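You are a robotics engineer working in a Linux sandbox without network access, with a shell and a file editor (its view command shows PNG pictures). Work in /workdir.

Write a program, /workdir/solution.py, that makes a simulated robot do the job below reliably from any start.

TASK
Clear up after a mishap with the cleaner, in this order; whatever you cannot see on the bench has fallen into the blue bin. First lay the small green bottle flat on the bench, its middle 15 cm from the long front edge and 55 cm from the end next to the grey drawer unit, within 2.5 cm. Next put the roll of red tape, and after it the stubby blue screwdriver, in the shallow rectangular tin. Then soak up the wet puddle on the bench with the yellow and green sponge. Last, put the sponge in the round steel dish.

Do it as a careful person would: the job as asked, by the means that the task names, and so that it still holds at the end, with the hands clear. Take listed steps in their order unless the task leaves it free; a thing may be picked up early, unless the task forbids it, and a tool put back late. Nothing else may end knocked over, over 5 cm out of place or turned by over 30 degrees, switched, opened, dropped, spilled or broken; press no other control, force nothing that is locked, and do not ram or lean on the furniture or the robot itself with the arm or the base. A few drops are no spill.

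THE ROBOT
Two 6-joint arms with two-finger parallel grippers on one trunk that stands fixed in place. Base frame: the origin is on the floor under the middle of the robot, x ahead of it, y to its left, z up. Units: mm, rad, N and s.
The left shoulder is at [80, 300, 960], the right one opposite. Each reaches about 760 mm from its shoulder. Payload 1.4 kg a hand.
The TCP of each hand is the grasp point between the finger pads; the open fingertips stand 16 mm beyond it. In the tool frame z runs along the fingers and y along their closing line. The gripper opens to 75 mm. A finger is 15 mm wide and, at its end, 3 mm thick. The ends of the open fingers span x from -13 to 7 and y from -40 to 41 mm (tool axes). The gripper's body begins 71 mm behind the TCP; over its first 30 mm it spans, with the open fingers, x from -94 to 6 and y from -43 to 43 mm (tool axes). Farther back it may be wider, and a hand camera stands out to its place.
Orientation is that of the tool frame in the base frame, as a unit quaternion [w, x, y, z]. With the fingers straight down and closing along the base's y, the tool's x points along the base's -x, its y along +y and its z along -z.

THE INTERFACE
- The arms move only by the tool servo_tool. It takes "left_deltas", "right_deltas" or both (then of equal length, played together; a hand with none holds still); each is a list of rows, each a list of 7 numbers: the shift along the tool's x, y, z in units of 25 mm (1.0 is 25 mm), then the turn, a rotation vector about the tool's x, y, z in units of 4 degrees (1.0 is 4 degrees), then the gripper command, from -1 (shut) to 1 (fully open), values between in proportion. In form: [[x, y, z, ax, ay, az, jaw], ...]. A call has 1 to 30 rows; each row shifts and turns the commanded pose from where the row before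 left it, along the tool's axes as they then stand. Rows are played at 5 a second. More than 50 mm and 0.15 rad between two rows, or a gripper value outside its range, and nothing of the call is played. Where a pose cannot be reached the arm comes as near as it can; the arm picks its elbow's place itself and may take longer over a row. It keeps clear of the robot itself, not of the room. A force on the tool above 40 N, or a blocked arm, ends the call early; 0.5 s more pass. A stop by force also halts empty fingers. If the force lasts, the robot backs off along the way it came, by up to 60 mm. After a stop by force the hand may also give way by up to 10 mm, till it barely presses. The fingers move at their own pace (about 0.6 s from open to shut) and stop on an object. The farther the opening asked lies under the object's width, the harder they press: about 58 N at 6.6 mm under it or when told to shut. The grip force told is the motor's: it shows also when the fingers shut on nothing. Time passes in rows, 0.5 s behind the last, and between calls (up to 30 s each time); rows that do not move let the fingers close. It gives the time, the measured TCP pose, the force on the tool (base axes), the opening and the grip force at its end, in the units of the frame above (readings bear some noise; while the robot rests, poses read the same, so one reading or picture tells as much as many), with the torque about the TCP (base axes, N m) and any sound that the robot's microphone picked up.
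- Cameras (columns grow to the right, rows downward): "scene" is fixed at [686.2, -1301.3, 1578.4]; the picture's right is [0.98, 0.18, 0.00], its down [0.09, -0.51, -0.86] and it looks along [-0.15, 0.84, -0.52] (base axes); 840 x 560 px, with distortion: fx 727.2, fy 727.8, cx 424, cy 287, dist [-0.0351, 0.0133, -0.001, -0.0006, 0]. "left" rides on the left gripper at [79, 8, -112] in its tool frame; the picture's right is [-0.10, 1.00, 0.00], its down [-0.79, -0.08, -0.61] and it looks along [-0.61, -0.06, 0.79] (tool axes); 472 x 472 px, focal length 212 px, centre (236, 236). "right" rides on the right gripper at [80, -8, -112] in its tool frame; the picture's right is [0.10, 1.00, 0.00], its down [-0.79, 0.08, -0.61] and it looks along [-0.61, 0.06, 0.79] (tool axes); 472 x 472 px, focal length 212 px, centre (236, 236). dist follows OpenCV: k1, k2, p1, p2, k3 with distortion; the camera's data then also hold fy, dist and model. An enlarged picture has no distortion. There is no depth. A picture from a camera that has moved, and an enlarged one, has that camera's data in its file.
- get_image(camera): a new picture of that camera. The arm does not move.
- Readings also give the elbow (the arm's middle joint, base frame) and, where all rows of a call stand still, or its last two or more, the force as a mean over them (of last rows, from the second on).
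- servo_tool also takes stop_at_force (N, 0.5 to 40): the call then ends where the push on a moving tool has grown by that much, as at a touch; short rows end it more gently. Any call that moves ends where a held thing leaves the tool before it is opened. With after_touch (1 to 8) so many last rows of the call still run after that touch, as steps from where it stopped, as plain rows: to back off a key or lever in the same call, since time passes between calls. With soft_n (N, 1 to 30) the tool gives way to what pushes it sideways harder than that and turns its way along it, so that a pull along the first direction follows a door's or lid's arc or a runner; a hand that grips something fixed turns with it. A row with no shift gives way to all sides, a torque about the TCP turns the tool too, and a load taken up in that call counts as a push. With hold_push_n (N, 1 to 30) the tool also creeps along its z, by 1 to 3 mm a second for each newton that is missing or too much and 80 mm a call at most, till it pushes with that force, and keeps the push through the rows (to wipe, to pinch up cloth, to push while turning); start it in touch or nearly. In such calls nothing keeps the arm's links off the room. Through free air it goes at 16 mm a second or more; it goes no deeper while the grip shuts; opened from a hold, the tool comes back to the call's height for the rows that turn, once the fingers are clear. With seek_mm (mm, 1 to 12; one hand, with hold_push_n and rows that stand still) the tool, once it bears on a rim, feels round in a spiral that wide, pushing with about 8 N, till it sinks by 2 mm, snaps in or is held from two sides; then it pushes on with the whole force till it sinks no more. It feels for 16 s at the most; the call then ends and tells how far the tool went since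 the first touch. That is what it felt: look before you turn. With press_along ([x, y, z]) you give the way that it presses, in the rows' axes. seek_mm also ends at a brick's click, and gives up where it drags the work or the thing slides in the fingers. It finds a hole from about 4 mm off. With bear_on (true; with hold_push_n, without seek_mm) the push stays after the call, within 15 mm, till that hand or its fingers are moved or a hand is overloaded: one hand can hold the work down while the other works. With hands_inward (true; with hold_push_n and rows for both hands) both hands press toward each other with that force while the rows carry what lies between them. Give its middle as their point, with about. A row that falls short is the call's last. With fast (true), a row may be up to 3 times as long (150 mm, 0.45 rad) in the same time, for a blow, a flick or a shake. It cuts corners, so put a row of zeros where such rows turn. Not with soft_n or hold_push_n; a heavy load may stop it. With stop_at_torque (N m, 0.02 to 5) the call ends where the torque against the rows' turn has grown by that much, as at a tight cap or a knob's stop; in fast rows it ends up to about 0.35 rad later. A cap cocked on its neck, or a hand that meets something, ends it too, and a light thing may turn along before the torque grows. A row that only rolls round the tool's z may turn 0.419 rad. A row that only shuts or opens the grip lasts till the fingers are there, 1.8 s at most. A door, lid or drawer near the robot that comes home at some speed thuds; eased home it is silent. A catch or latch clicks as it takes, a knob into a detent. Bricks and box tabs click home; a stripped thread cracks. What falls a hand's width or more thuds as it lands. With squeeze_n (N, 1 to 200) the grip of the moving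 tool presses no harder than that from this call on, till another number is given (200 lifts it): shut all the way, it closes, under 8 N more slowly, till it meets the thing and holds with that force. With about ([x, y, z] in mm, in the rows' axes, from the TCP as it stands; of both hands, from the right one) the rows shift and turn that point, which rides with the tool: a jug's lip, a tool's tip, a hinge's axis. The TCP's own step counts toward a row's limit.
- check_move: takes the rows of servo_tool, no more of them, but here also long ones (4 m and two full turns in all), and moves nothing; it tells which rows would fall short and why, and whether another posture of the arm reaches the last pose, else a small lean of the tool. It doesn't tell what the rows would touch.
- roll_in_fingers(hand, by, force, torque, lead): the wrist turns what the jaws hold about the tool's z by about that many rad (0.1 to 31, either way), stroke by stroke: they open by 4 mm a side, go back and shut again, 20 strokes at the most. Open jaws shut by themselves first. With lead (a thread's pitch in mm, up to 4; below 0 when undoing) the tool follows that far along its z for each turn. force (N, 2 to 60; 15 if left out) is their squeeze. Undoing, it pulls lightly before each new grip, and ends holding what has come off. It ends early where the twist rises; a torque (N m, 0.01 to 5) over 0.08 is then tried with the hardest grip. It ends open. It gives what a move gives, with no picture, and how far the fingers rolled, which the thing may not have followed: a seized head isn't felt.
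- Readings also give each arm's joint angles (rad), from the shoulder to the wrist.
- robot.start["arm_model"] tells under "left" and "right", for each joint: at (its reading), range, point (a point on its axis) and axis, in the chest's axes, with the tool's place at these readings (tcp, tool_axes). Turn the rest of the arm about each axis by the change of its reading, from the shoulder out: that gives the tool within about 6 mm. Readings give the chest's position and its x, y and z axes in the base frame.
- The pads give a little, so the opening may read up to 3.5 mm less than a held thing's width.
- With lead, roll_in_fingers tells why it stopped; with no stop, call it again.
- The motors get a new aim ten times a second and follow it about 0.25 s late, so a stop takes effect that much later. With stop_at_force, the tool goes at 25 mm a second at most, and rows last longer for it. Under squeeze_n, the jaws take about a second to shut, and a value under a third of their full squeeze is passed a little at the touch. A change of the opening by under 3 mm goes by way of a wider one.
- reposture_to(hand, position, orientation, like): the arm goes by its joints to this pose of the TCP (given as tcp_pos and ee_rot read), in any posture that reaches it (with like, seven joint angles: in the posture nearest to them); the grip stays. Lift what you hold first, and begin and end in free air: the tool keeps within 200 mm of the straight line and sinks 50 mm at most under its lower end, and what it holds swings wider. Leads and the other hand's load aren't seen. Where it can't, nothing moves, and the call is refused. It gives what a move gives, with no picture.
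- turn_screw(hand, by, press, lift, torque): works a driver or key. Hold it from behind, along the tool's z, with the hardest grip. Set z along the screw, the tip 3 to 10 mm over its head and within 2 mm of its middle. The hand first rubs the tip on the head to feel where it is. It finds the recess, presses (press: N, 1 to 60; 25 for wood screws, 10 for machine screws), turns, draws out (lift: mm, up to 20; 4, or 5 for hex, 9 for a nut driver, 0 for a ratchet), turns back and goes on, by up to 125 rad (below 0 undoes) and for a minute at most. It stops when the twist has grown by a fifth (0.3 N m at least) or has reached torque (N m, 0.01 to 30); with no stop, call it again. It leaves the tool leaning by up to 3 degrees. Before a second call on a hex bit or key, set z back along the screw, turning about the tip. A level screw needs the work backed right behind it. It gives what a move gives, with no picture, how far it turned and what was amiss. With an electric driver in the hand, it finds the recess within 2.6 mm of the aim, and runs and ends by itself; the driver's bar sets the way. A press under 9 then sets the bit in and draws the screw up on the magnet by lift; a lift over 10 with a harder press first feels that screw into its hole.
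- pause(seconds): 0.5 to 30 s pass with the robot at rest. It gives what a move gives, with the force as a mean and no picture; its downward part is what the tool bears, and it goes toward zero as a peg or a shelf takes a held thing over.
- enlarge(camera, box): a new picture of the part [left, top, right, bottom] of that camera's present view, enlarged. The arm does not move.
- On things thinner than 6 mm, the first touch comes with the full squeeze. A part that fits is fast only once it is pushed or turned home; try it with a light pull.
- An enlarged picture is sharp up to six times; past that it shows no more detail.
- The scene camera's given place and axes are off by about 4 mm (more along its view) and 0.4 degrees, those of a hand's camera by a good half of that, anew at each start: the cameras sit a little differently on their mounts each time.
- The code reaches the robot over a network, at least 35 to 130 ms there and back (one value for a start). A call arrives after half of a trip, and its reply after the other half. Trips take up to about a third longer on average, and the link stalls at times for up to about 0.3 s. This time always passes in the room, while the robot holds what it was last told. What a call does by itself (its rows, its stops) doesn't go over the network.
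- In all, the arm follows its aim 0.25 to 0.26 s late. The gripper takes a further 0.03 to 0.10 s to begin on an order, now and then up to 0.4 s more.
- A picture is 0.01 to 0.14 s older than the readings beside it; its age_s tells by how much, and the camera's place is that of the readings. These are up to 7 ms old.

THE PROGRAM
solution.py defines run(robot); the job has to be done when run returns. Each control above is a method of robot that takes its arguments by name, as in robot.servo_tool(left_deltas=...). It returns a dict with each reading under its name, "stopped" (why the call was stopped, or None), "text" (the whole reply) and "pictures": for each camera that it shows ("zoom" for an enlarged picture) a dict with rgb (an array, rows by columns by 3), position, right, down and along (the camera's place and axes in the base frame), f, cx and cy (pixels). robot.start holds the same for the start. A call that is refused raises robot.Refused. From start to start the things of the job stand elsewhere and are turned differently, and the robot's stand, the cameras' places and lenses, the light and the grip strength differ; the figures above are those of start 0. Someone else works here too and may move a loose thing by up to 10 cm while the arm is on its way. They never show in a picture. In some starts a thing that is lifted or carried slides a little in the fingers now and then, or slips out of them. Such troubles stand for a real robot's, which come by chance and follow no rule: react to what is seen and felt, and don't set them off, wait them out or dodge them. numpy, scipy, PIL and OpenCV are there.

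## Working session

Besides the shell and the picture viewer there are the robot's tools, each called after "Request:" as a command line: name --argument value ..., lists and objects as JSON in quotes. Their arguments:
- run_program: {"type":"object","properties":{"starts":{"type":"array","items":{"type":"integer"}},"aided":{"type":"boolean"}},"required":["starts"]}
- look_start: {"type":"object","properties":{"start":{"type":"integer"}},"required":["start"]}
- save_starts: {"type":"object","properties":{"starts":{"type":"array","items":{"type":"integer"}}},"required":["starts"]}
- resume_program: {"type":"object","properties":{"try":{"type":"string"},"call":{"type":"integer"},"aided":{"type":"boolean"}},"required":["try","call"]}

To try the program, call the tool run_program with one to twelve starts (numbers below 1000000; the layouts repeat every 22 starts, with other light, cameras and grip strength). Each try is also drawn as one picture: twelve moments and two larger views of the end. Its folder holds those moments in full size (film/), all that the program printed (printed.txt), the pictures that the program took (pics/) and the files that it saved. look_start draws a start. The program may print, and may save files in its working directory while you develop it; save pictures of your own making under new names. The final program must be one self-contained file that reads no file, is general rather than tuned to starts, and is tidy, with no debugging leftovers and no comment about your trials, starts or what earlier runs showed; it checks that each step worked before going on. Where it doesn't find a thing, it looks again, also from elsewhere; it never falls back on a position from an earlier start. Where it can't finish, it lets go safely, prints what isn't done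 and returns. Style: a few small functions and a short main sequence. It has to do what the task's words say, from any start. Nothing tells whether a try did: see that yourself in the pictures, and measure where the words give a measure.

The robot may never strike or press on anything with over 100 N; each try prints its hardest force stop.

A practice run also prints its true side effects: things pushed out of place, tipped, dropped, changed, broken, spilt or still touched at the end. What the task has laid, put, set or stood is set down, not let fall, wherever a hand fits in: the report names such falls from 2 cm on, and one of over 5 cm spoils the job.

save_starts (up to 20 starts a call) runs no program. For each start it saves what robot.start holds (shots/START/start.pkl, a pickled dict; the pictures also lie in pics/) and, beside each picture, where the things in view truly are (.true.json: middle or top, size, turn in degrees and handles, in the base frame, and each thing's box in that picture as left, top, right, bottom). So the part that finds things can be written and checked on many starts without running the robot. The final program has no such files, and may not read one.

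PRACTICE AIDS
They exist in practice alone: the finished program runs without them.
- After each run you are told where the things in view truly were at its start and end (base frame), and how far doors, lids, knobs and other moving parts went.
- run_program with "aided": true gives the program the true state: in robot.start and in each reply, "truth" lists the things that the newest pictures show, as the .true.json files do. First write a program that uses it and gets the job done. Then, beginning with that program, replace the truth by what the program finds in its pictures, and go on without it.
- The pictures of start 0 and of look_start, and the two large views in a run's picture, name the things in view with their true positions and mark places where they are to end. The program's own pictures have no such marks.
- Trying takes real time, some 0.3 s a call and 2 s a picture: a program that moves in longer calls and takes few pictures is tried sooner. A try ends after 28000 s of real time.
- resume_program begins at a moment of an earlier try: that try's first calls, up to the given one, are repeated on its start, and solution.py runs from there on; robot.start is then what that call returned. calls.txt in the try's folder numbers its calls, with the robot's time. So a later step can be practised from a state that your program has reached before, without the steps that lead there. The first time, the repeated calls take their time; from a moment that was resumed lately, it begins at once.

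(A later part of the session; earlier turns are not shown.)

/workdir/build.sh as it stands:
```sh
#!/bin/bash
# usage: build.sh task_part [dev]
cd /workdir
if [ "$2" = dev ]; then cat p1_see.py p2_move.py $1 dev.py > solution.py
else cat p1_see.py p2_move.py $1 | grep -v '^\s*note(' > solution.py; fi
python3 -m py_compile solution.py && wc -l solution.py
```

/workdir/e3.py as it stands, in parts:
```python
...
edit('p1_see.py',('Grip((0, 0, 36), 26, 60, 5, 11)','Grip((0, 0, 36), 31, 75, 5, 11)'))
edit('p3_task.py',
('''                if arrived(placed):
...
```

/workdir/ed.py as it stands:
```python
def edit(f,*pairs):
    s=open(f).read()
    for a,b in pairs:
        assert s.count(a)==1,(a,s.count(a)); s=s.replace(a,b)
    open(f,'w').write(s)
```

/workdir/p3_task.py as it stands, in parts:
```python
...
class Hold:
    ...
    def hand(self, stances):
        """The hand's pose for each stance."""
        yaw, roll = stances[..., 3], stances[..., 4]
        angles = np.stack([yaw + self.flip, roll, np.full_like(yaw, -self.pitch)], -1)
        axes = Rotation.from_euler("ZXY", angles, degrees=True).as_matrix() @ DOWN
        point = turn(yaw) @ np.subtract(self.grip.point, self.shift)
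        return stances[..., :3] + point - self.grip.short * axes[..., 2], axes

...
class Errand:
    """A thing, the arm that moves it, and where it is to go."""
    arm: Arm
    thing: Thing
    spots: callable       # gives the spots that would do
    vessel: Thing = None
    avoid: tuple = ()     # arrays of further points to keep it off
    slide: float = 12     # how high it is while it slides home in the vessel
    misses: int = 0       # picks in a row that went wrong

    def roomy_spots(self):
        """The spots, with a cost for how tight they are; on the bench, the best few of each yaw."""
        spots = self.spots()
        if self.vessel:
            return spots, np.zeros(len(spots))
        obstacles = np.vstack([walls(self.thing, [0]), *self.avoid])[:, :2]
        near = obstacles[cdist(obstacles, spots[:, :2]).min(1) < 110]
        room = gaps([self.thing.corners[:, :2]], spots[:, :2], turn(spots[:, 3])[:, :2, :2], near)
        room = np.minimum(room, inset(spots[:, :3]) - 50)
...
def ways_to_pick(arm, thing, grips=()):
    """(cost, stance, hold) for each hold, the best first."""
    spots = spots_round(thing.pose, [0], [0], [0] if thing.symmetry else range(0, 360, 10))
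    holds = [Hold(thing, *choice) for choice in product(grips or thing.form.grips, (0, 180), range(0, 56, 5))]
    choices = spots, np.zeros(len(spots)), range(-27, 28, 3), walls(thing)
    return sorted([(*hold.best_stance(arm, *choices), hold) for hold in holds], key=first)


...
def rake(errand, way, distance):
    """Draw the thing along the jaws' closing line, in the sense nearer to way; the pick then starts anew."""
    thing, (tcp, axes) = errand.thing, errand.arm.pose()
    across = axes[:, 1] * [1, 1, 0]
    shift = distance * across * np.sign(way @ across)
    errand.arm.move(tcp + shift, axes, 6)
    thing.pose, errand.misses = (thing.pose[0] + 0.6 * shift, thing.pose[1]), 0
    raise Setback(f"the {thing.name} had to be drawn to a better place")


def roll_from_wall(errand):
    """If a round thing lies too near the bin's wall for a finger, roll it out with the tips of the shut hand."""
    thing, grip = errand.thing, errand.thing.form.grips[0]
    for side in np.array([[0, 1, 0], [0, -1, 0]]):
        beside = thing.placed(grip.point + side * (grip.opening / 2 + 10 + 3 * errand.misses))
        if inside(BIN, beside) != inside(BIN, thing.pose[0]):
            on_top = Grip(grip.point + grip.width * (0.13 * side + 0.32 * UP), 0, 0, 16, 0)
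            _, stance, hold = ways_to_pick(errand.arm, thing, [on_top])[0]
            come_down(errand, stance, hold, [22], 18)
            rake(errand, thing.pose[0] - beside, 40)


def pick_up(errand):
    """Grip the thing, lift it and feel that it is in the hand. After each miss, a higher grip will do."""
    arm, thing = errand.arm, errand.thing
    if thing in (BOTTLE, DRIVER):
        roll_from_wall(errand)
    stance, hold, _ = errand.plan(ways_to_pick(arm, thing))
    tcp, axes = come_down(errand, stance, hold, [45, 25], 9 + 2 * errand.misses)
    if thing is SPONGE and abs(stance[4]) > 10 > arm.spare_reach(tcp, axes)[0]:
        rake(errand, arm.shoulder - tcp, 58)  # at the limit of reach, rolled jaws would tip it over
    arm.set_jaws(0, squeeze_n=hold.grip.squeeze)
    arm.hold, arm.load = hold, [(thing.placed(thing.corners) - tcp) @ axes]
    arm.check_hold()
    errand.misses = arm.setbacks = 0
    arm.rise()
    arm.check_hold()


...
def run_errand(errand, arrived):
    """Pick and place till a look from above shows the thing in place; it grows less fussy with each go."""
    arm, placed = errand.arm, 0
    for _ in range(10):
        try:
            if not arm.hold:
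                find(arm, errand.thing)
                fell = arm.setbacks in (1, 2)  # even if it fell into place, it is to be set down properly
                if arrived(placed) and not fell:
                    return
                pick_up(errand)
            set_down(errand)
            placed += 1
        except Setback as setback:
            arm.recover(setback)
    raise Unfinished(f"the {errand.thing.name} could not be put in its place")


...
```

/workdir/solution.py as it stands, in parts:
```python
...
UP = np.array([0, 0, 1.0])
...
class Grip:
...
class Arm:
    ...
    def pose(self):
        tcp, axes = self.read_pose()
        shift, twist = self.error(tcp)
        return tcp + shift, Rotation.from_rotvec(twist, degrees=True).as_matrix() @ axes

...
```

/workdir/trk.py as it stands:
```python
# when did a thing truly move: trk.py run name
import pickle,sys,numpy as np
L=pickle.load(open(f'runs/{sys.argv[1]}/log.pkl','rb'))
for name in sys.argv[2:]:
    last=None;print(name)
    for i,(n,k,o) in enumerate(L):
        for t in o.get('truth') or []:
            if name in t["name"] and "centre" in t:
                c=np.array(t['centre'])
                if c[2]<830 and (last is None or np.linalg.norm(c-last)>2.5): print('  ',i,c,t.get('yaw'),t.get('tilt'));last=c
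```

```bash
cd /workdir; cat p2_move.py; cat dev.py
```

```text
# ---------------------------------------------------------------- the arms

DOWN = np.diag([-1.0, 1.0, -1.0])
TRAVEL_Z = BENCH_Z + 140
WIDE_OPEN = 75
FRICTION_LAG = np.array([0.2, 0.7, 0, 0.3, 0.15, 0.3, 0.25])  # degrees, shoulder to wrist
OFFSET_SD = np.array([0.5, 0.5, 0.01, 0.7, 2, 2, 2, 4, 4, 4, 0.7, 0.7, 0.7])  # of each joint, and of the whole pose


def attitude(yaw, tilt=(0, 0)):
    """Tool axes: fingers down and closing along y, turned by yaw, tipped by a rotation vector."""
    return Rotation.from_rotvec([*tilt, 0], degrees=True).as_matrix() @ turn(yaw) @ DOWN


def yaw_and_tilt(axes):
    """The inverse of attitude, as one array."""
    fingers = axes[:, 2]
    tilt = np.array([fingers[1], -fingers[0]]) / max(np.hypot(*fingers[:2]), 1e-9)
    tilt *= np.degrees(np.arccos(np.clip(-fingers[2], -1, 1)))
    level = axes.T @ attitude(0, tilt)
    return np.array([np.degrees(np.arctan2(level[1, 0], level[0, 0])), *tilt])


def box(*spans):
    return np.array(list(product(*spans)), float)


def hand_bodies(opening):
    """Convex outlines of the two fingers, the gripper's body and the camera, in the tool frame."""
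    finger = np.array([[7, 0, 16], [-10, 0, 16], [7, 3, 16], [-10, 3, 16], [8, 0, -60], [8, 28, -58],
                       [-88, 0, -60], [-88, 24, -60]]) + [0, opening / 2, 0]
    body = np.r_[box((-94, 6), (-43, 43), [-62]), box((-94, 6), (-55, 55), (-100, -190))]
    camera = np.r_[box((64, 96), (-24, 24), (-96, -128)), box([6], (-12, 12), (-108, -135))]
    return [finger, finger * [1, -1, 1], body, camera]


class Arm:
    """One arm. Poses are (tcp, axes) in the frame that the aligned pictures agree on."""

    def __init__(self, robot, side):
        self.robot, self.side, self.reading = robot, side, robot.start
        self.shoulder = np.array([60, 300 if side == "left" else -300, 960])
        self.views = []  # those of its views whose error is known
        self.offsets = np.zeros(len(OFFSET_SD))
        self.lead = np.zeros(7)
        self.opening = WIDE_OPEN
        self.hold, self.load = None, []  # what it holds, and that thing's outline in the tool frame
        self.setbacks = 0  # since it last picked or placed something

    def read(self, name):
        return np.array(self.reading[f"{self.side}_{name}"], float)

    def read_pose(self):
        return self.read("tcp_pos"), Rotation.from_quat(np.roll(self.read("ee_rot"), -1)).as_matrix()

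    def bearing(self, point):
        return np.degrees(np.arctan2(point[1] - self.shoulder[1], point[0] - self.shoulder[0]))

    def effects(self):
        """How each of the offsets shifts and turns the tool where it now stands."""
        return np.c_[np.kron(np.eye(2), self.read_pose()[1]) @ self.jacobian(self.read("joint angles")), np.eye(6)]

    def calibrate(self):
        """Fit the offsets to the errors of all its views, and to the last one exactly."""
        weights = np.repeat([0.5, 3], 3)
        matrix = np.vstack([view.effects * weights[:, None] for view in self.views] + [np.diag(1 / OFFSET_SD)])
        errors = np.concatenate([view.error * weights for view in self.views] + [0 * OFFSET_SD])
        self.offsets = np.linalg.lstsq(matrix, errors, rcond=None)[0]
        self.offsets[-6:] += self.views[-1].error - self.views[-1].effects @ self.offsets

    def error(self, tcp):
        """Shift and turn from a pose as read near tcp to the true one; they swing round with the arm."""
        swing = turn(self.bearing(tcp) - self.bearing(self.read("tcp_pos")))
        return (self.effects() @ self.offsets).reshape(2, 3) @ swing.T

    def pose(self):
        tcp, axes = self.read_pose()
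        shift, twist = self.error(tcp)
        return tcp + shift, Rotation.from_rotvec(twist, degrees=True).as_matrix() @ axes

    def as_read(self, tcp, axes):
        shift, twist = self.error(tcp.reshape(-1, 3).mean(0))
        return tcp - shift, Rotation.from_rotvec(-twist, degrees=True).as_matrix() @ axes

    def spare_reach(self, tcp, axes):
        """Margins, in mm or degrees, to the limits of the arm's stretch and of the wrist's roll."""
        tcp, axes = self.as_read(tcp, axes)
        wrist = tcp + axes @ [-44, 0, -166.4] - self.shoulder
        radius = np.hypot(wrist[..., 0], wrist[..., 1])
        outward = wrist * [1, 1, 0] / radius[..., None]
        lean = np.arctan2((axes[..., 2] * outward).sum(-1), -axes[..., 2, 2])
        out, up = radius - 20 - 74 * np.sin(lean), wrist[..., 2] + 74 * np.cos(lean)
        span = np.hypot(out, up)
        forearm = np.arctan2(up, out) - np.arccos(np.clip((span ** 2 - 6192) / (504 * span), -1, 1))
        across = np.cross([0, 0, 1], outward)
        roll = np.arctan2((axes[..., 0] * across).sum(-1), (axes[..., 1] * across).sum(-1))
        return np.min([503 - span, span - 200, -3 * np.degrees(forearm - lean) - 6], 0), 114 - abs(np.degrees(roll))

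    def within_reach(self, tcp, axes):
        """These axes, leant outward as little as needed to reach tcp."""
        leans = np.arange(0, 60, 0.5)[:, None] * turn(self.bearing(tcp) - 90)[:, 0]
        choices = Rotation.from_rotvec(leans, degrees=True).as_matrix() @ axes
        return choices[np.minimum(self.spare_reach(tcp, choices)[0], 0).argmax()]

    def jacobian(self, joints):
        """How the tool shifts and turns, in its own axes, for one degree of each joint."""
        model = {name: np.array(value) for name, value in self.robot.start["arm_model"][self.side].items()}
        tcp, axes, columns = model["tcp"], model["tool_axes"].T, []
        for point, axis, angle in reversed(list(zip(model["point"], model["axis"], joints - model["at"]))):
            columns.insert(0, np.r_[np.radians(np.cross(axis, tcp - point)) @ axes, axis @ axes])
            spin = Rotation.from_rotvec(axis * angle).as_matrix()
            tcp, axes = point + spin @ (tcp - point), spin @ axes
        return np.array(columns).T

    def step(self, here, there):
        """The shift and turn from one pose to another, in the tool's axes as they are read."""
        here, there = self.as_read(*here), self.as_read(*there)
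        swing = Rotation.from_matrix(here[1].T @ there[1]).as_rotvec(degrees=True)
        return np.r_[(there[0] - here[0]) @ here[1], swing]

    def play(self, steps, damping=0.01, **options):
        """Run steps, leading each joint by its friction."""
        joints, rows = self.read("joint angles"), []
        for step in steps:
            jacobian = self.jacobian(joints)
            motion = np.linalg.solve(jacobian.T @ jacobian + damping * np.eye(7), jacobian.T @ step)
            lead = np.clip(self.lead + 5 * motion, -FRICTION_LAG, FRICTION_LAG)
            row = jacobian @ (motion + lead - self.lead) / [25, 25, 25, 4, 4, 4]
            rows.append([*row.tolist(), float(self.opening / WIDE_OPEN * 2 - 1)])
            joints, self.lead = joints + np.radians(motion), lead
        for k in range(0, len(rows), 30):
            self.reading = self.robot.servo_tool(**{f"{self.side}_deltas": rows[k:k + 30]}, **options)
            if self.reading["stopped"]:
                raise Setback(f"the {self.side} arm was stopped: {self.reading['stopped']}")

    def move(self, tcp, axes, stride=25):
        """Go along a straight line, leaning outward where the reach demands it."""
        here, steps = self.pose(), []
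        start, end = np.r_[here[0], yaw_and_tilt(here[1])], np.r_[tcp, yaw_and_tilt(axes)]
        count = int(max(np.linalg.norm((end - start)[:3]) / stride, np.linalg.norm((end - start)[3:]) / 4)) + 1
        for way in np.linspace(start, end, count + 1)[1:]:
            there = way[:3], self.within_reach(way[:3], attitude(way[3], way[4:]))
            step = self.step(here, there)
            pieces = int(np.linalg.norm(step[3:]) / 6) + 1
            steps += [step / pieces] * pieces
            here = there
        self.play(steps)
        note("move", self, tcp, axes)

    def settle(self, tcp, axes, stride=15, allowed=22, touch=4.5):
        """Move, then trim what is left over, unless the hand bears on something with the force of a touch."""
        self.move(tcp, axes, stride)
        for _ in range(4):
            left = self.pose()[0] - tcp
            if np.linalg.norm(left / [2, 2, 3]) < 1 or (left[2] > 0 and self.read("ft_force")[2] > touch):
                break
            self.play([self.step(self.pose(), (tcp, self.within_reach(tcp, axes))) / 2] * 2, damping=1.0)
            note("trim", self, tcp, axes)
        if self.pose()[0][2] > tcp[2] + allowed:
            raise Setback(f"something is under the {self.side} hand")

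    def rise(self):
        tcp, axes = self.pose()
        if tcp[2] < TRAVEL_Z - 80:
            self.move(tcp + 35 * UP, axes, 8)
        if tcp[2] < TRAVEL_Z - 10:
            self.move(np.array([*tcp[:2], TRAVEL_Z]), axes, 15)

    def travel(self, tcp, axes):
        """Cross the bench above everything on it, to tcp or to the place over it."""
        self.rise()
        self.move(np.array([*tcp[:2], max(tcp[2], TRAVEL_Z)]), axes)

    def press(self, force, rows):
        """Creep straight down till the hand bears on something with this force."""
        self.play([np.zeros(6)] * rows, hold_push_n=force, press_along=(-self.pose()[1][2]).tolist())
        note("press", self, *self.pose())

    def set_jaws(self, opening, **options):
        self.opening = opening
        self.play([np.zeros(6)] * 3, **options)
        note("jaws", self, *self.pose())

    def check_hold(self):
        if abs(self.read("opening") / self.hold.grip.width - 1) > 0.6:
            tcp, thing = self.pose()[0], self.hold.thing
            thing.pose = np.array([*tcp[:2], support_z(tcp)]), thing.pose[1]
            self.let_go()
            raise Setback(f"the {thing.name} is not in the hand")

    def let_go(self):
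        self.set_jaws(self.hold.grip.opening)
        self.hold, self.load = None, []
        self.rise()

    def recover(self, setback):
        """Lift the hand clear, and open it if it has lost its load."""
        print(f"Trying again, because {setback}.")
        self.setbacks += 1
        self.play([np.zeros(6)] * 3)
        if self.hold:
            with suppress(Setback):
                self.check_hold()
        self.rise()

    def give_up(self):
        """Set down what the hand holds, on the spot."""
        if self.hold:
            for _ in range(3):
                self.press(3, 20)
            self.let_go()
        self.rise()

    def view(self, with_load=False):
        picture = self.robot.get_image(camera=self.side)["pictures"][self.side]
        tcp, axes = self.read_pose()
        bodies = hand_bodies(self.read("opening"))[:3] + ([] if with_load else self.load)
        bodies = [body @ axes.T + tcp for body in bodies]
        return View(picture, tcp, bodies, self.effects(), self.error(tcp).ravel(), self.views)

    def look(self):
        """A new view; where it can be tied to the earlier ones, it tells the arm's error anew."""
        view = self.view()
        view.find_marks()
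        nearest = sorted(VIEWS[6:], key=lambda other: np.linalg.norm(other.tcp - view.tcp))
        links = common_marks(view, VIEWS[:6] + nearest[:3])
        if links:
            moved = min(np.linalg.norm(view.picture["position"] - self.views[-1].picture["position"]), 200)
            align([view], links, 1 + 0.01 * moved, 0.2 + 0.002 * moved)
            VIEWS.append(view)
            self.views.append(view)
            self.calibrate()
        note("look", self, view, links)
        return view

    def go_above(self, point, height=180, aside=0):
        """Put the camera where it has a good view of a point of the bench, past what the hand holds."""
        bearing, radius = self.bearing(point), np.clip(np.linalg.norm((point - self.shoulder)[:2]), 330, 620)
        radius = 177 + 0.66 * radius if self.hold else min(radius, 490)
        tcp = self.shoulder * [1, 1, 0] + turn(bearing) @ [radius, aside, BENCH_Z + height]
        self.travel(tcp, attitude(bearing, 8 * turn(bearing - 90)[:2, 0]))

    def lookout(self, bearing, radius=375):
        return self.shoulder + turn(bearing) @ [radius, 0, 0]

    def search_points(self):
        return [self.lookout(bearing, radius) for radius in (590, 420) for bearing in (-32, -10, 12, 34)]

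    def rest(self):
        self.go_above(self.lookout(np.sign(self.shoulder[1]) * 20), 220)


# ======== development wrapper (not part of the final program)
import pickle, traceback, time
np.set_printoptions(precision=1, suppress=True, linewidth=200)
NAMES={'steel bin':BIN,'cleaner tin':TIN,'screw dish':DISH,'cleaner bottle':BOTTLE,'insulating tape':TAPE,'stubby screwdriver':DRIVER,'sponge':SPONGE}
def truth(T):
    out={}
    for t in T:
        th=NAMES.get(t['name'])
        if not th: continue
        c=np.array(t['centre'],float);yaw=t.get('yaw',0)
        if th is SPONGE:
            k=np.array(t['corners'])[:,:2];e=max([k[1]-k[0],k[2]-k[1]],key=np.linalg.norm);yaw=np.degrees(np.arctan2(e[1],e[0]))
        if th is BOTTLE: yaw-=90
        if th is DRIVER: c=c-turn(yaw)[:,0]*24
        out[th]=(c,yaw,t.get('tilt'))
    return out
class Rec:
    def __init__(s,robot):
        s.r=robot; s.log=[('start',{},robot.start)]; s.start=robot.start; s.Refused=robot.Refused; s.truth=truth(robot.start.get('truth',[]))
    def __getattr__(s,n):
        def f(**k):
            o=getattr(s.r,n)(**k); s.log.append((n,k,o))
            s.truth.update(truth(o.get('truth') or []))
            return o
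        return f
REC=[];OUT=[];ERRS={};EXTRA=[]
def out(*a): OUT.append('%3d '%(len(REC[0].log)-1 if REC else 0)+' '.join(map(str,a)))
def note(kind,*a):
    T=REC[0].truth if REC else {}
    if kind=='spots':
        th,ms=a;m=max(ms,key=lambda m:m[0]);kind='spot';a=(th,m[0][1],m[1]);far=[x[0][1] for x in ms if np.linalg.norm(x[1][0]-m[1][0])>15 or (th.symmetry and 30<(x[1][1]-m[1][1])%th.symmetry<th.symmetry-30)];extra=' %s form %d rival %.2f'%('FOUND' if m[0][0] else 'MISSED',th.forms.index(m[2]),max(far,default=0))
    else: extra=''
    if kind in('spot','confirm'):
        th,sc,(f,yaw),*seen=a;e='';extra+=' seen %.2f'%seen[0] if seen else ''
        if th in T:
            sy=th.symmetry or 1;e='err %s %.0f z%.0f tilt %s'%((f-T[th][0])[:2].round(),(yaw-T[th][1]+sy/2)%sy-sy/2,T[th][0][2],T[th][2])
        out(kind,th.name,'%.2f'%sc,'' if sc>th.sure else 'LOW',f[:2].round(),'%.0f'%yaw,e,extra)
    elif kind in('move','trim','press','jaws'):
        arm,tcp,axes=a;p,A=arm.pose()
        out(kind,arm.side[0],p.round(),yaw_and_tilt(A).round(),'d',(p-tcp).round(),'F',arm.read('ft_force').round(),'o',arm.read('opening'),'sp %.0f'%arm.spare_reach(p,A)[0])
    elif kind=='look':
        arm,v,links=a;ERRS[len(REC[0].log)-1]=v.error.copy();out('look',arm.side[0],v.error,len(v.marks),sum(len(l[2]) for l in links))
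    elif kind=='plan':
        e,(c,pick,h,pl)=a;out('PLAN' if pick is not None else 'PLACE',e.thing.name,'%.1f'%c,h.grip.point,h.flip,h.pitch,pick.round() if pick is not None else '',pl.round(),('loc %s %.0f'%(e.vessel.local(pl[:3])[:2].round(),(pl[3]-e.vessel.pose[1])%360)) if e.vessel else '')
    elif kind=='puddle':
        out('puddle',None if a[0] is None else (len(a[0]),a[0].mean(0),np.ptp(a[0],axis=0)),'goal',bottle_goal(),'true',T[BIN][0]+[10,210,0] if BIN in T else '')
    elif kind=='wet':
        out('wet',a[1].sum());EXTRA.append(a)
    else: out(kind,*a)
_print=print
def print(*a): out('PRINT',*a);_print(*a)
_run=run
def run(robot):
    r=Rec(robot);REC.append(r);t=time.process_time()
    try: _run(r)
    except Exception: print(traceback.format_exc()[-600:])
    finally:
        out('cpu %.0f'%(time.process_time()-t),'MB',__import__('resource').getrusage(0).ru_maxrss//1024)
        pickle.dump(r.log,open('log.pkl','wb'));pickle.dump((ERRS,EXTRA,[v.error for v in VIEWS[:6]]),open('errs.pkl','wb'));open('dev.txt','w').write('\n'.join(OUT)+'\n')
```

```bash
cd /workdir; python3 trk.py 029_start4 stubby | tail -30; sed -n '/DROPPED screwdriver/,$p' runs/029_start4/dev.txt | head -90
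```

```text
stubby
   0 [410. -90. 780.] -90.0 0
   179 [413. -88. 812.] -84.0 3
   183 [ 391. -154.  781.] -92.0 19
   194 [ 396. -154.  780.] -91.0 0
   231 [ 412. -155.  781.] -85.0 42
   248 [ 414. -154.  812.] -86.0 40
   252 [ 391. -149.  780.] -92.0 0
184 PRINT DROPPED screwdriver wall 0
185 move r [ 392. -127.  940.] [26.  4. -8.] d [-1.  2.  0.] F [8. 2. 1.] o 46.9 sp 14
186 look r [-0.6  2.1 -5.4  0.9 -2.  -1.1] 544 120
186 spot screwdriver 0.28 LOW [ 389. -132.] 270 err [-3. -2.] 2 z781 tilt 19  FOUND form 0 rival 0.24
186 spot blue bin 0.61  [ 471. -133.] 90 err [ 0. -3.] 0 z802 tilt 0  FOUND form 0 rival 0.30
187 move r [ 389. -131.  939.] [27.  4. -7.] d [-1.  1. -1.] F [5. 4. 1.] o 46.9 sp 15
188 look r [-1.5  4.1 -5.   1.  -2.1 -0.8] 540 120
188 spot screwdriver 0.25 LOW [ 389. -132.] 271 err [-3. -2.] 3 z781 tilt 19  FOUND form 0 rival 0.22
188 spot blue bin 0.60  [ 471. -132.] 90 err [ 0. -2.] 0 z802 tilt 0  FOUND form 0 rival 0.29
189 jaws r [ 388. -131.  940.] [27.  3. -7.] d [0. 0. 0.] F [2. 1. 0.] o 0.0 sp 15
190 move r [ 389. -138.  900.] [89. 17. 11.] d [-1.  0. -0.] F [5. 3. 0.] o 0.0 sp 2
191 look r [-2.6  2.4 -5.5  0.5 -1.9 -0.7] 97 91
191 confirm screwdriver 0.42  [ 390. -131.] 274 err [-2. -1.] 6 z781 tilt 19  seen 1.00
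192 move r [ 397. -138.  825.] [92. 14. 18.] d [-1. -1. -2.] F [-7. -2.  0.] o 0.0 sp 5
193 move r [ 391. -136.  807.] [92. 14. 19.] d [-0.  1.  0.] F [1. 0. 1.] o 0.0 sp 16
194 move r [ 429. -134.  806.] [92. 15. 17.] d [ 1. -0. -1.] F [-10.  -2.   0.] o 0.0 sp 2
194 PRINT Trying again, because the screwdriver had to be drawn to a better place.
196 move r [ 429. -134.  840.] [93. 16. 14.] d [-0. -0. -2.] F [ 1. -0.  0.] o 0.0 sp 2
197 move r [ 430. -134.  903.] [94. 19.  8.] d [1. 0. 3.] F [8. 3. 1.] o 0.0 sp -1
198 move r [ 414. -128.  941.] [26.  4. -7.] d [1. 2. 1.] F [ 1.  0. -0.] o 0.0 sp 7
199 look r [-0.6  2.5 -4.6  0.8 -2.1 -1.1] 774 120
199 spot screwdriver 0.42  [ 395. -131.] 267 err [-1. -1.] -2 z780 tilt 0  FOUND form 0 rival 0.14
199 spot blue bin 0.64  [ 471. -132.] 90 err [ 0. -2.] 0 z802 tilt 0  FOUND form 0 rival 0.36
200 jaws r [ 415. -129.  941.] [26.  4. -7.] d [0. 0. 0.] F [2. 1. 0.] o 0.0 sp 7
201 move r [ 396. -140.  900.] [85. 18. 10.] d [ 1. -2. -0.] F [5. 2. 1.] o 0.0 sp 2
202 look r [-2.4  1.6 -5.1  0.6 -1.7 -0.7] 91 86
202 confirm screwdriver 0.43  [ 395. -131.] 272 err [-1. -1.] 3 z780 tilt 0  seen 1.00
203 move r [ 400. -137.  826.] [90. 15. 18.] d [-2.  0. -1.] F [-8. -3.  1.] o 0.0 sp 6
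204 trim r [ 404. -138.  825.] [90. 15. 18.] d [ 2. -1. -1.] F [-6. -2.  0.] o 0.0 sp 5
205 trim r [ 399. -137.  824.] [90. 14. 18.] d [-3. -0. -2.] F [ 4.  1. -1.] o 0.0 sp 5
206 trim r [ 403. -138.  828.] [89. 15. 18.] d [ 1. -1.  2.] F [-1. -1. -2.] o 0.0 sp 5
207 move r [ 396. -137.  807.] [90. 15. 18.] d [1. 1. 1.] F [-0. -1.  1.] o 0.0 sp 18
208 move r [ 434. -135.  807.] [90. 15. 17.] d [-0.  1.  0.] F [-8. -3.  0.] o 0.0 sp 1
208 PRINT Trying again, because the screwdriver had to be drawn to a better place.
210 move r [ 436. -135.  842.] [91. 17. 13.] d [ 1. -0. -0.] F [ 5.  2. -1.] o 0.0 sp 1
211 move r [ 435. -134.  901.] [92. 19.  7.] d [1. 0. 1.] F [ 2.  0. -2.] o 0.0 sp -0
212 move r [384. -55. 942.] [26.  4. -7.] d [0. 3. 2.] F [3. 2. 0.] o 0.0 sp 2
213 look r [-1.5  3.8 -6.   1.  -2.  -1.1] 740 120
213 spot screwdriver 0.27 LOW [ 396. -132.] 265 err [-1. -2.] -4 z780 tilt 0  FOUND form 0 rival 0.21
213 spot blue bin 0.45  [ 470. -132.] 90 err [-1. -2.] 0 z802 tilt 0  FOUND form 0 rival 0.25
214 jaws r [385. -55. 941.] [26.  4. -7.] d [0. 0. 0.] F [ 2.  0. -1.] o 0.0 sp 3
215 move r [ 397. -143.  899.] [83. 18. 11.] d [ 1. -4. -1.] F [6. 2. 0.] o 0.0 sp -0
216 look r [-2.9  3.6 -6.8  0.6 -1.8 -1. ] 63 97
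216 confirm screwdriver 0.46  [ 395. -130.] 272 err [-2. -0.] 3 z780 tilt 0  seen 1.00
217 move r [ 398. -136.  824.] [89. 15. 18.] d [-3.  1. -2.] F [-9. -3.  1.] o 0.0 sp 5
218 trim r [ 403. -137.  826.] [89. 15. 17.] d [ 1.  0. -0.] F [ 0.  0. -0.] o 0.0 sp 5
219 move r [ 395. -137.  808.] [89. 15. 18.] d [ 0. -0.  1.] F [0. 0. 2.] o 0.0 sp 16
220 move r [ 434. -136.  807.] [89. 16. 16.] d [ 1.  0. -1.] F [-2. -0.  0.] o 0.0 sp 3
220 PRINT Trying again, because the screwdriver had to be drawn to a better place.
222 move r [ 435. -137.  842.] [90. 17. 13.] d [ 0. -0. -0.] F [9. 4. 0.] o 0.0 sp 4
223 move r [ 436. -136.  902.] [92. 19.  7.] d [2. 1. 2.] F [ 3.  0. -1.] o 0.0 sp -1
224 move r [ 451. -203.  938.] [26.  4. -7.] d [-1. -0. -2.] F [ 5.  2. -0.] o 0.0 sp 1
225 look r [ 0.1  2.4 -4.   0.5 -2.1 -0.8] 693 120
225 spot screwdriver 0.45  [ 396. -130.] 269 err [-1. -0.] -0 z780 tilt 0  FOUND form 0 rival 0.30
225 spot blue bin 0.73  [ 470. -132.] 90 err [-1. -2.] 0 z802 tilt 0  FOUND form 0 rival 0.39
226 jaws r [ 453. -204.  940.] [26.  4. -7.] d [0. 0. 0.] F [ 4.  1. -1.] o 0.0 sp 1
227 move r [ 396. -136.  903.] [87. 17. 11.] d [0. 0. 3.] F [ 1. -1.  0.] o 0.0 sp -2
228 look r [-1.   1.6 -4.7  0.3 -1.9 -0.9] 93 120
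228 confirm screwdriver 0.44  [ 396. -131.] 272 err [-1. -1.] 3 z780 tilt 0  seen 1.00
229 move r [ 401. -136.  825.] [90. 15. 18.] d [-1.  1. -1.] F [-8. -2.  1.] o 0.0 sp 6
230 move r [ 395. -137.  807.] [90. 15. 18.] d [-1.  0.  0.] F [0. 0. 2.] o 0.0 sp 18
231 move r [ 434. -137.  805.] [90. 15. 17.] d [ 0. -1. -2.] F [1. 1. 1.] o 0.0 sp 2
231 PRINT Trying again, because the screwdriver had to be drawn to a better place.
233 move r [ 434. -137.  839.] [91. 16. 14.] d [ 0. -0. -1.] F [ 7.  3. -2.] o 0.0 sp -1
234 move r [ 434. -136.  903.] [92. 20.  7.] d [1. 1. 3.] F [-2. -1. -2.] o 0.0 sp 1
235 move r [ 420. -128.  939.] [26.  4. -7.] d [ 1.  2. -1.] F [-0.  0. -0.] o 0.0 sp 8
236 look r [-0.5  2.2 -4.8  0.9 -2.1 -1. ] 804 120
236 spot screwdriver 0.62  [ 409. -132.] 269 err [-1. -1.] -6 z781 tilt 42  FOUND form 0 rival 0.15
236 spot blue bin 0.63  [ 471. -132.] 90 err [ 0. -2.] 0 z802 tilt 0  FOUND form 0 rival 0.36
236 PLAN screwdriver 13.1 (2, 0, 16.5) 0 0 [ 409. -132.  764.  269.  -18.] [ 471. -132.  764.   90.    0.] loc [0. 0.] 0
237 jaws r [ 419. -129.  939.] [26.  4. -7.] d [0. 0. 0.] F [3. 0. 0.] o 46.8 sp 8
238 move r [ 413. -138.  900.] [-89.   5.   8.] d [ 2. -3.  0.] F [3. 0. 0.] o 46.8 sp -1
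239 look r [-1.2 -1.4 -5.2  0.2 -2.6 -0.8] 179 67
239 confirm screwdriver 0.45  [ 408. -131.] 274 err [-2. -0.] -1 z781 tilt 42  seen 1.00
240 move r [ 421. -132.  827.] [-86.   1.  14.] d [-2.  0. -0.] F [-3. -1.  0.] o 46.8 sp 1
241 trim r [ 425. -133.  828.] [-86.   1.  13.] d [ 2. -0. -0.] F [-4. -2.  0.] o 46.8 sp 0
242 look r [-2.1 -1.4 -6.5  0.1 -2.7 -0.8] 17 0
242 confirm screwdriver 0.38 LOW [ 408. -130.] 274 err [-2.  1.] -1 z781 tilt 42  seen 1.00
243 move r [ 415. -131.  809.] [-86.  -0.  15.] d [-2.  0. -0.] F [2. 0. 2.] o 46.8 sp 4
244 move r [ 412. -132.  788.] [-86.  -1.  17.] d [2. 1. 1.] F [-2. -1.  1.] o 46.8 sp 6
245 trim r [ 408. -133.  785.] [-86.  -1.  18.] d [-2. -1. -2.] F [-0.  1.  2.] o 46.8 sp 4
246 trim r [ 410. -132.  786.] [-86.  -1.  18.] d [ 0.  0. -2.] F [-3. -1. -1.] o 46.8 sp 5
247 jaws r [ 410. -131.  789.] [-86.  -1.  18.] d [0. 0. 0.] F [-1. -0.  0.] o 34.8 sp 4
248 move r [ 411. -132.  821.] [-86.   0.  15.] d [ 1. -1. -4.] F [4. 2. 0.] o 34.8 sp 2
249 move r [ 413. -132.  902.] [-86.   4.   7.] d [ 3. -1.  2.] F [ 4.  2. -2.] o 34.8 sp -1
250 move r [ 396. -125.  902.] [-88.   1.   1.] d [-2.  1.  2.] F [6. 2. 0.] o 34.8 sp 21
251 move r [ 398. -126.  873.] [-88.  -0.   0.] d [-1.  1. -0.] F [0. 0. 0.] o 34.8 sp 39
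252 jaws r [ 398. -126.  873.] [-88.  -1.   0.] d [0. 0. 0.] F [ 0. -1.  1.] o 46.8 sp 39
253 move r [ 400. -126.  903.] [-88.  -0.  -0.] d [ 2. -0.  3.] F [ 2.  1. -2.] o 46.8 sp 23
253 PRINT DROPPED screwdriver wall 0
```

```bash
cd /workdir; python3 - <<'E'
from ed import edit
edit('p3_task.py',
("""    misses: int = 0       # picks in a row that went wrong
""","""    misses: int = 0       # picks in a row that went wrong
    rakes: int = 0        # times that the thing was drawn aside since it was last picked
"""),
("""    thing.pose, errand.misses = (thing.pose[0] + 0.6 * shift, thing.pose[1]), 0
""","""    thing.pose = thing.pose[0] + 0.6 * shift, thing.pose[1]
    errand.misses, errand.rakes = 0, errand.rakes + 1
"""),
('''    """If a round thing lies too near the bin's wall for a finger, roll it out with the tips of the shut hand."""
    thing, grip = errand.thing, errand.thing.form.grips[0]
''','''    """If a round thing lies too near the bin's wall for a finger, roll it out with the tips of the shut hand.

    Each time that it stays there, they reach deeper behind it.
    """
    thing, grip, deeper = errand.thing, errand.thing.form.grips[0], min(errand.rakes, 3)
'''),
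("""            on_top = Grip(grip.point + grip.width * (0.13 * side + 0.32 * UP), 0, 0, 16, 0)
            _, stance, hold = ways_to_pick(errand.arm, thing, [on_top])[0]
""","""            on_top = grip.point + grip.width * ((0.13 + 0.04 * deeper) * side + (0.3 - 0.07 * deeper) * UP)
            _, stance, hold = ways_to_pick(errand.arm, thing, [Grip(on_top, 0, 0, 16, 0)])[0]
"""),
("errand.misses = arm.setbacks = 0","errand.misses = errand.rakes = arm.setbacks = 0"),
("""    arm, placed = errand.arm, 0
    for _ in range(10):""","""    arm, placed = errand.arm, 0
    for _ in range(14):"""))
E
./build.sh p3_task.py dev && cat dev_wall.py >> solution.py
```

```text
1193 solution.py
```

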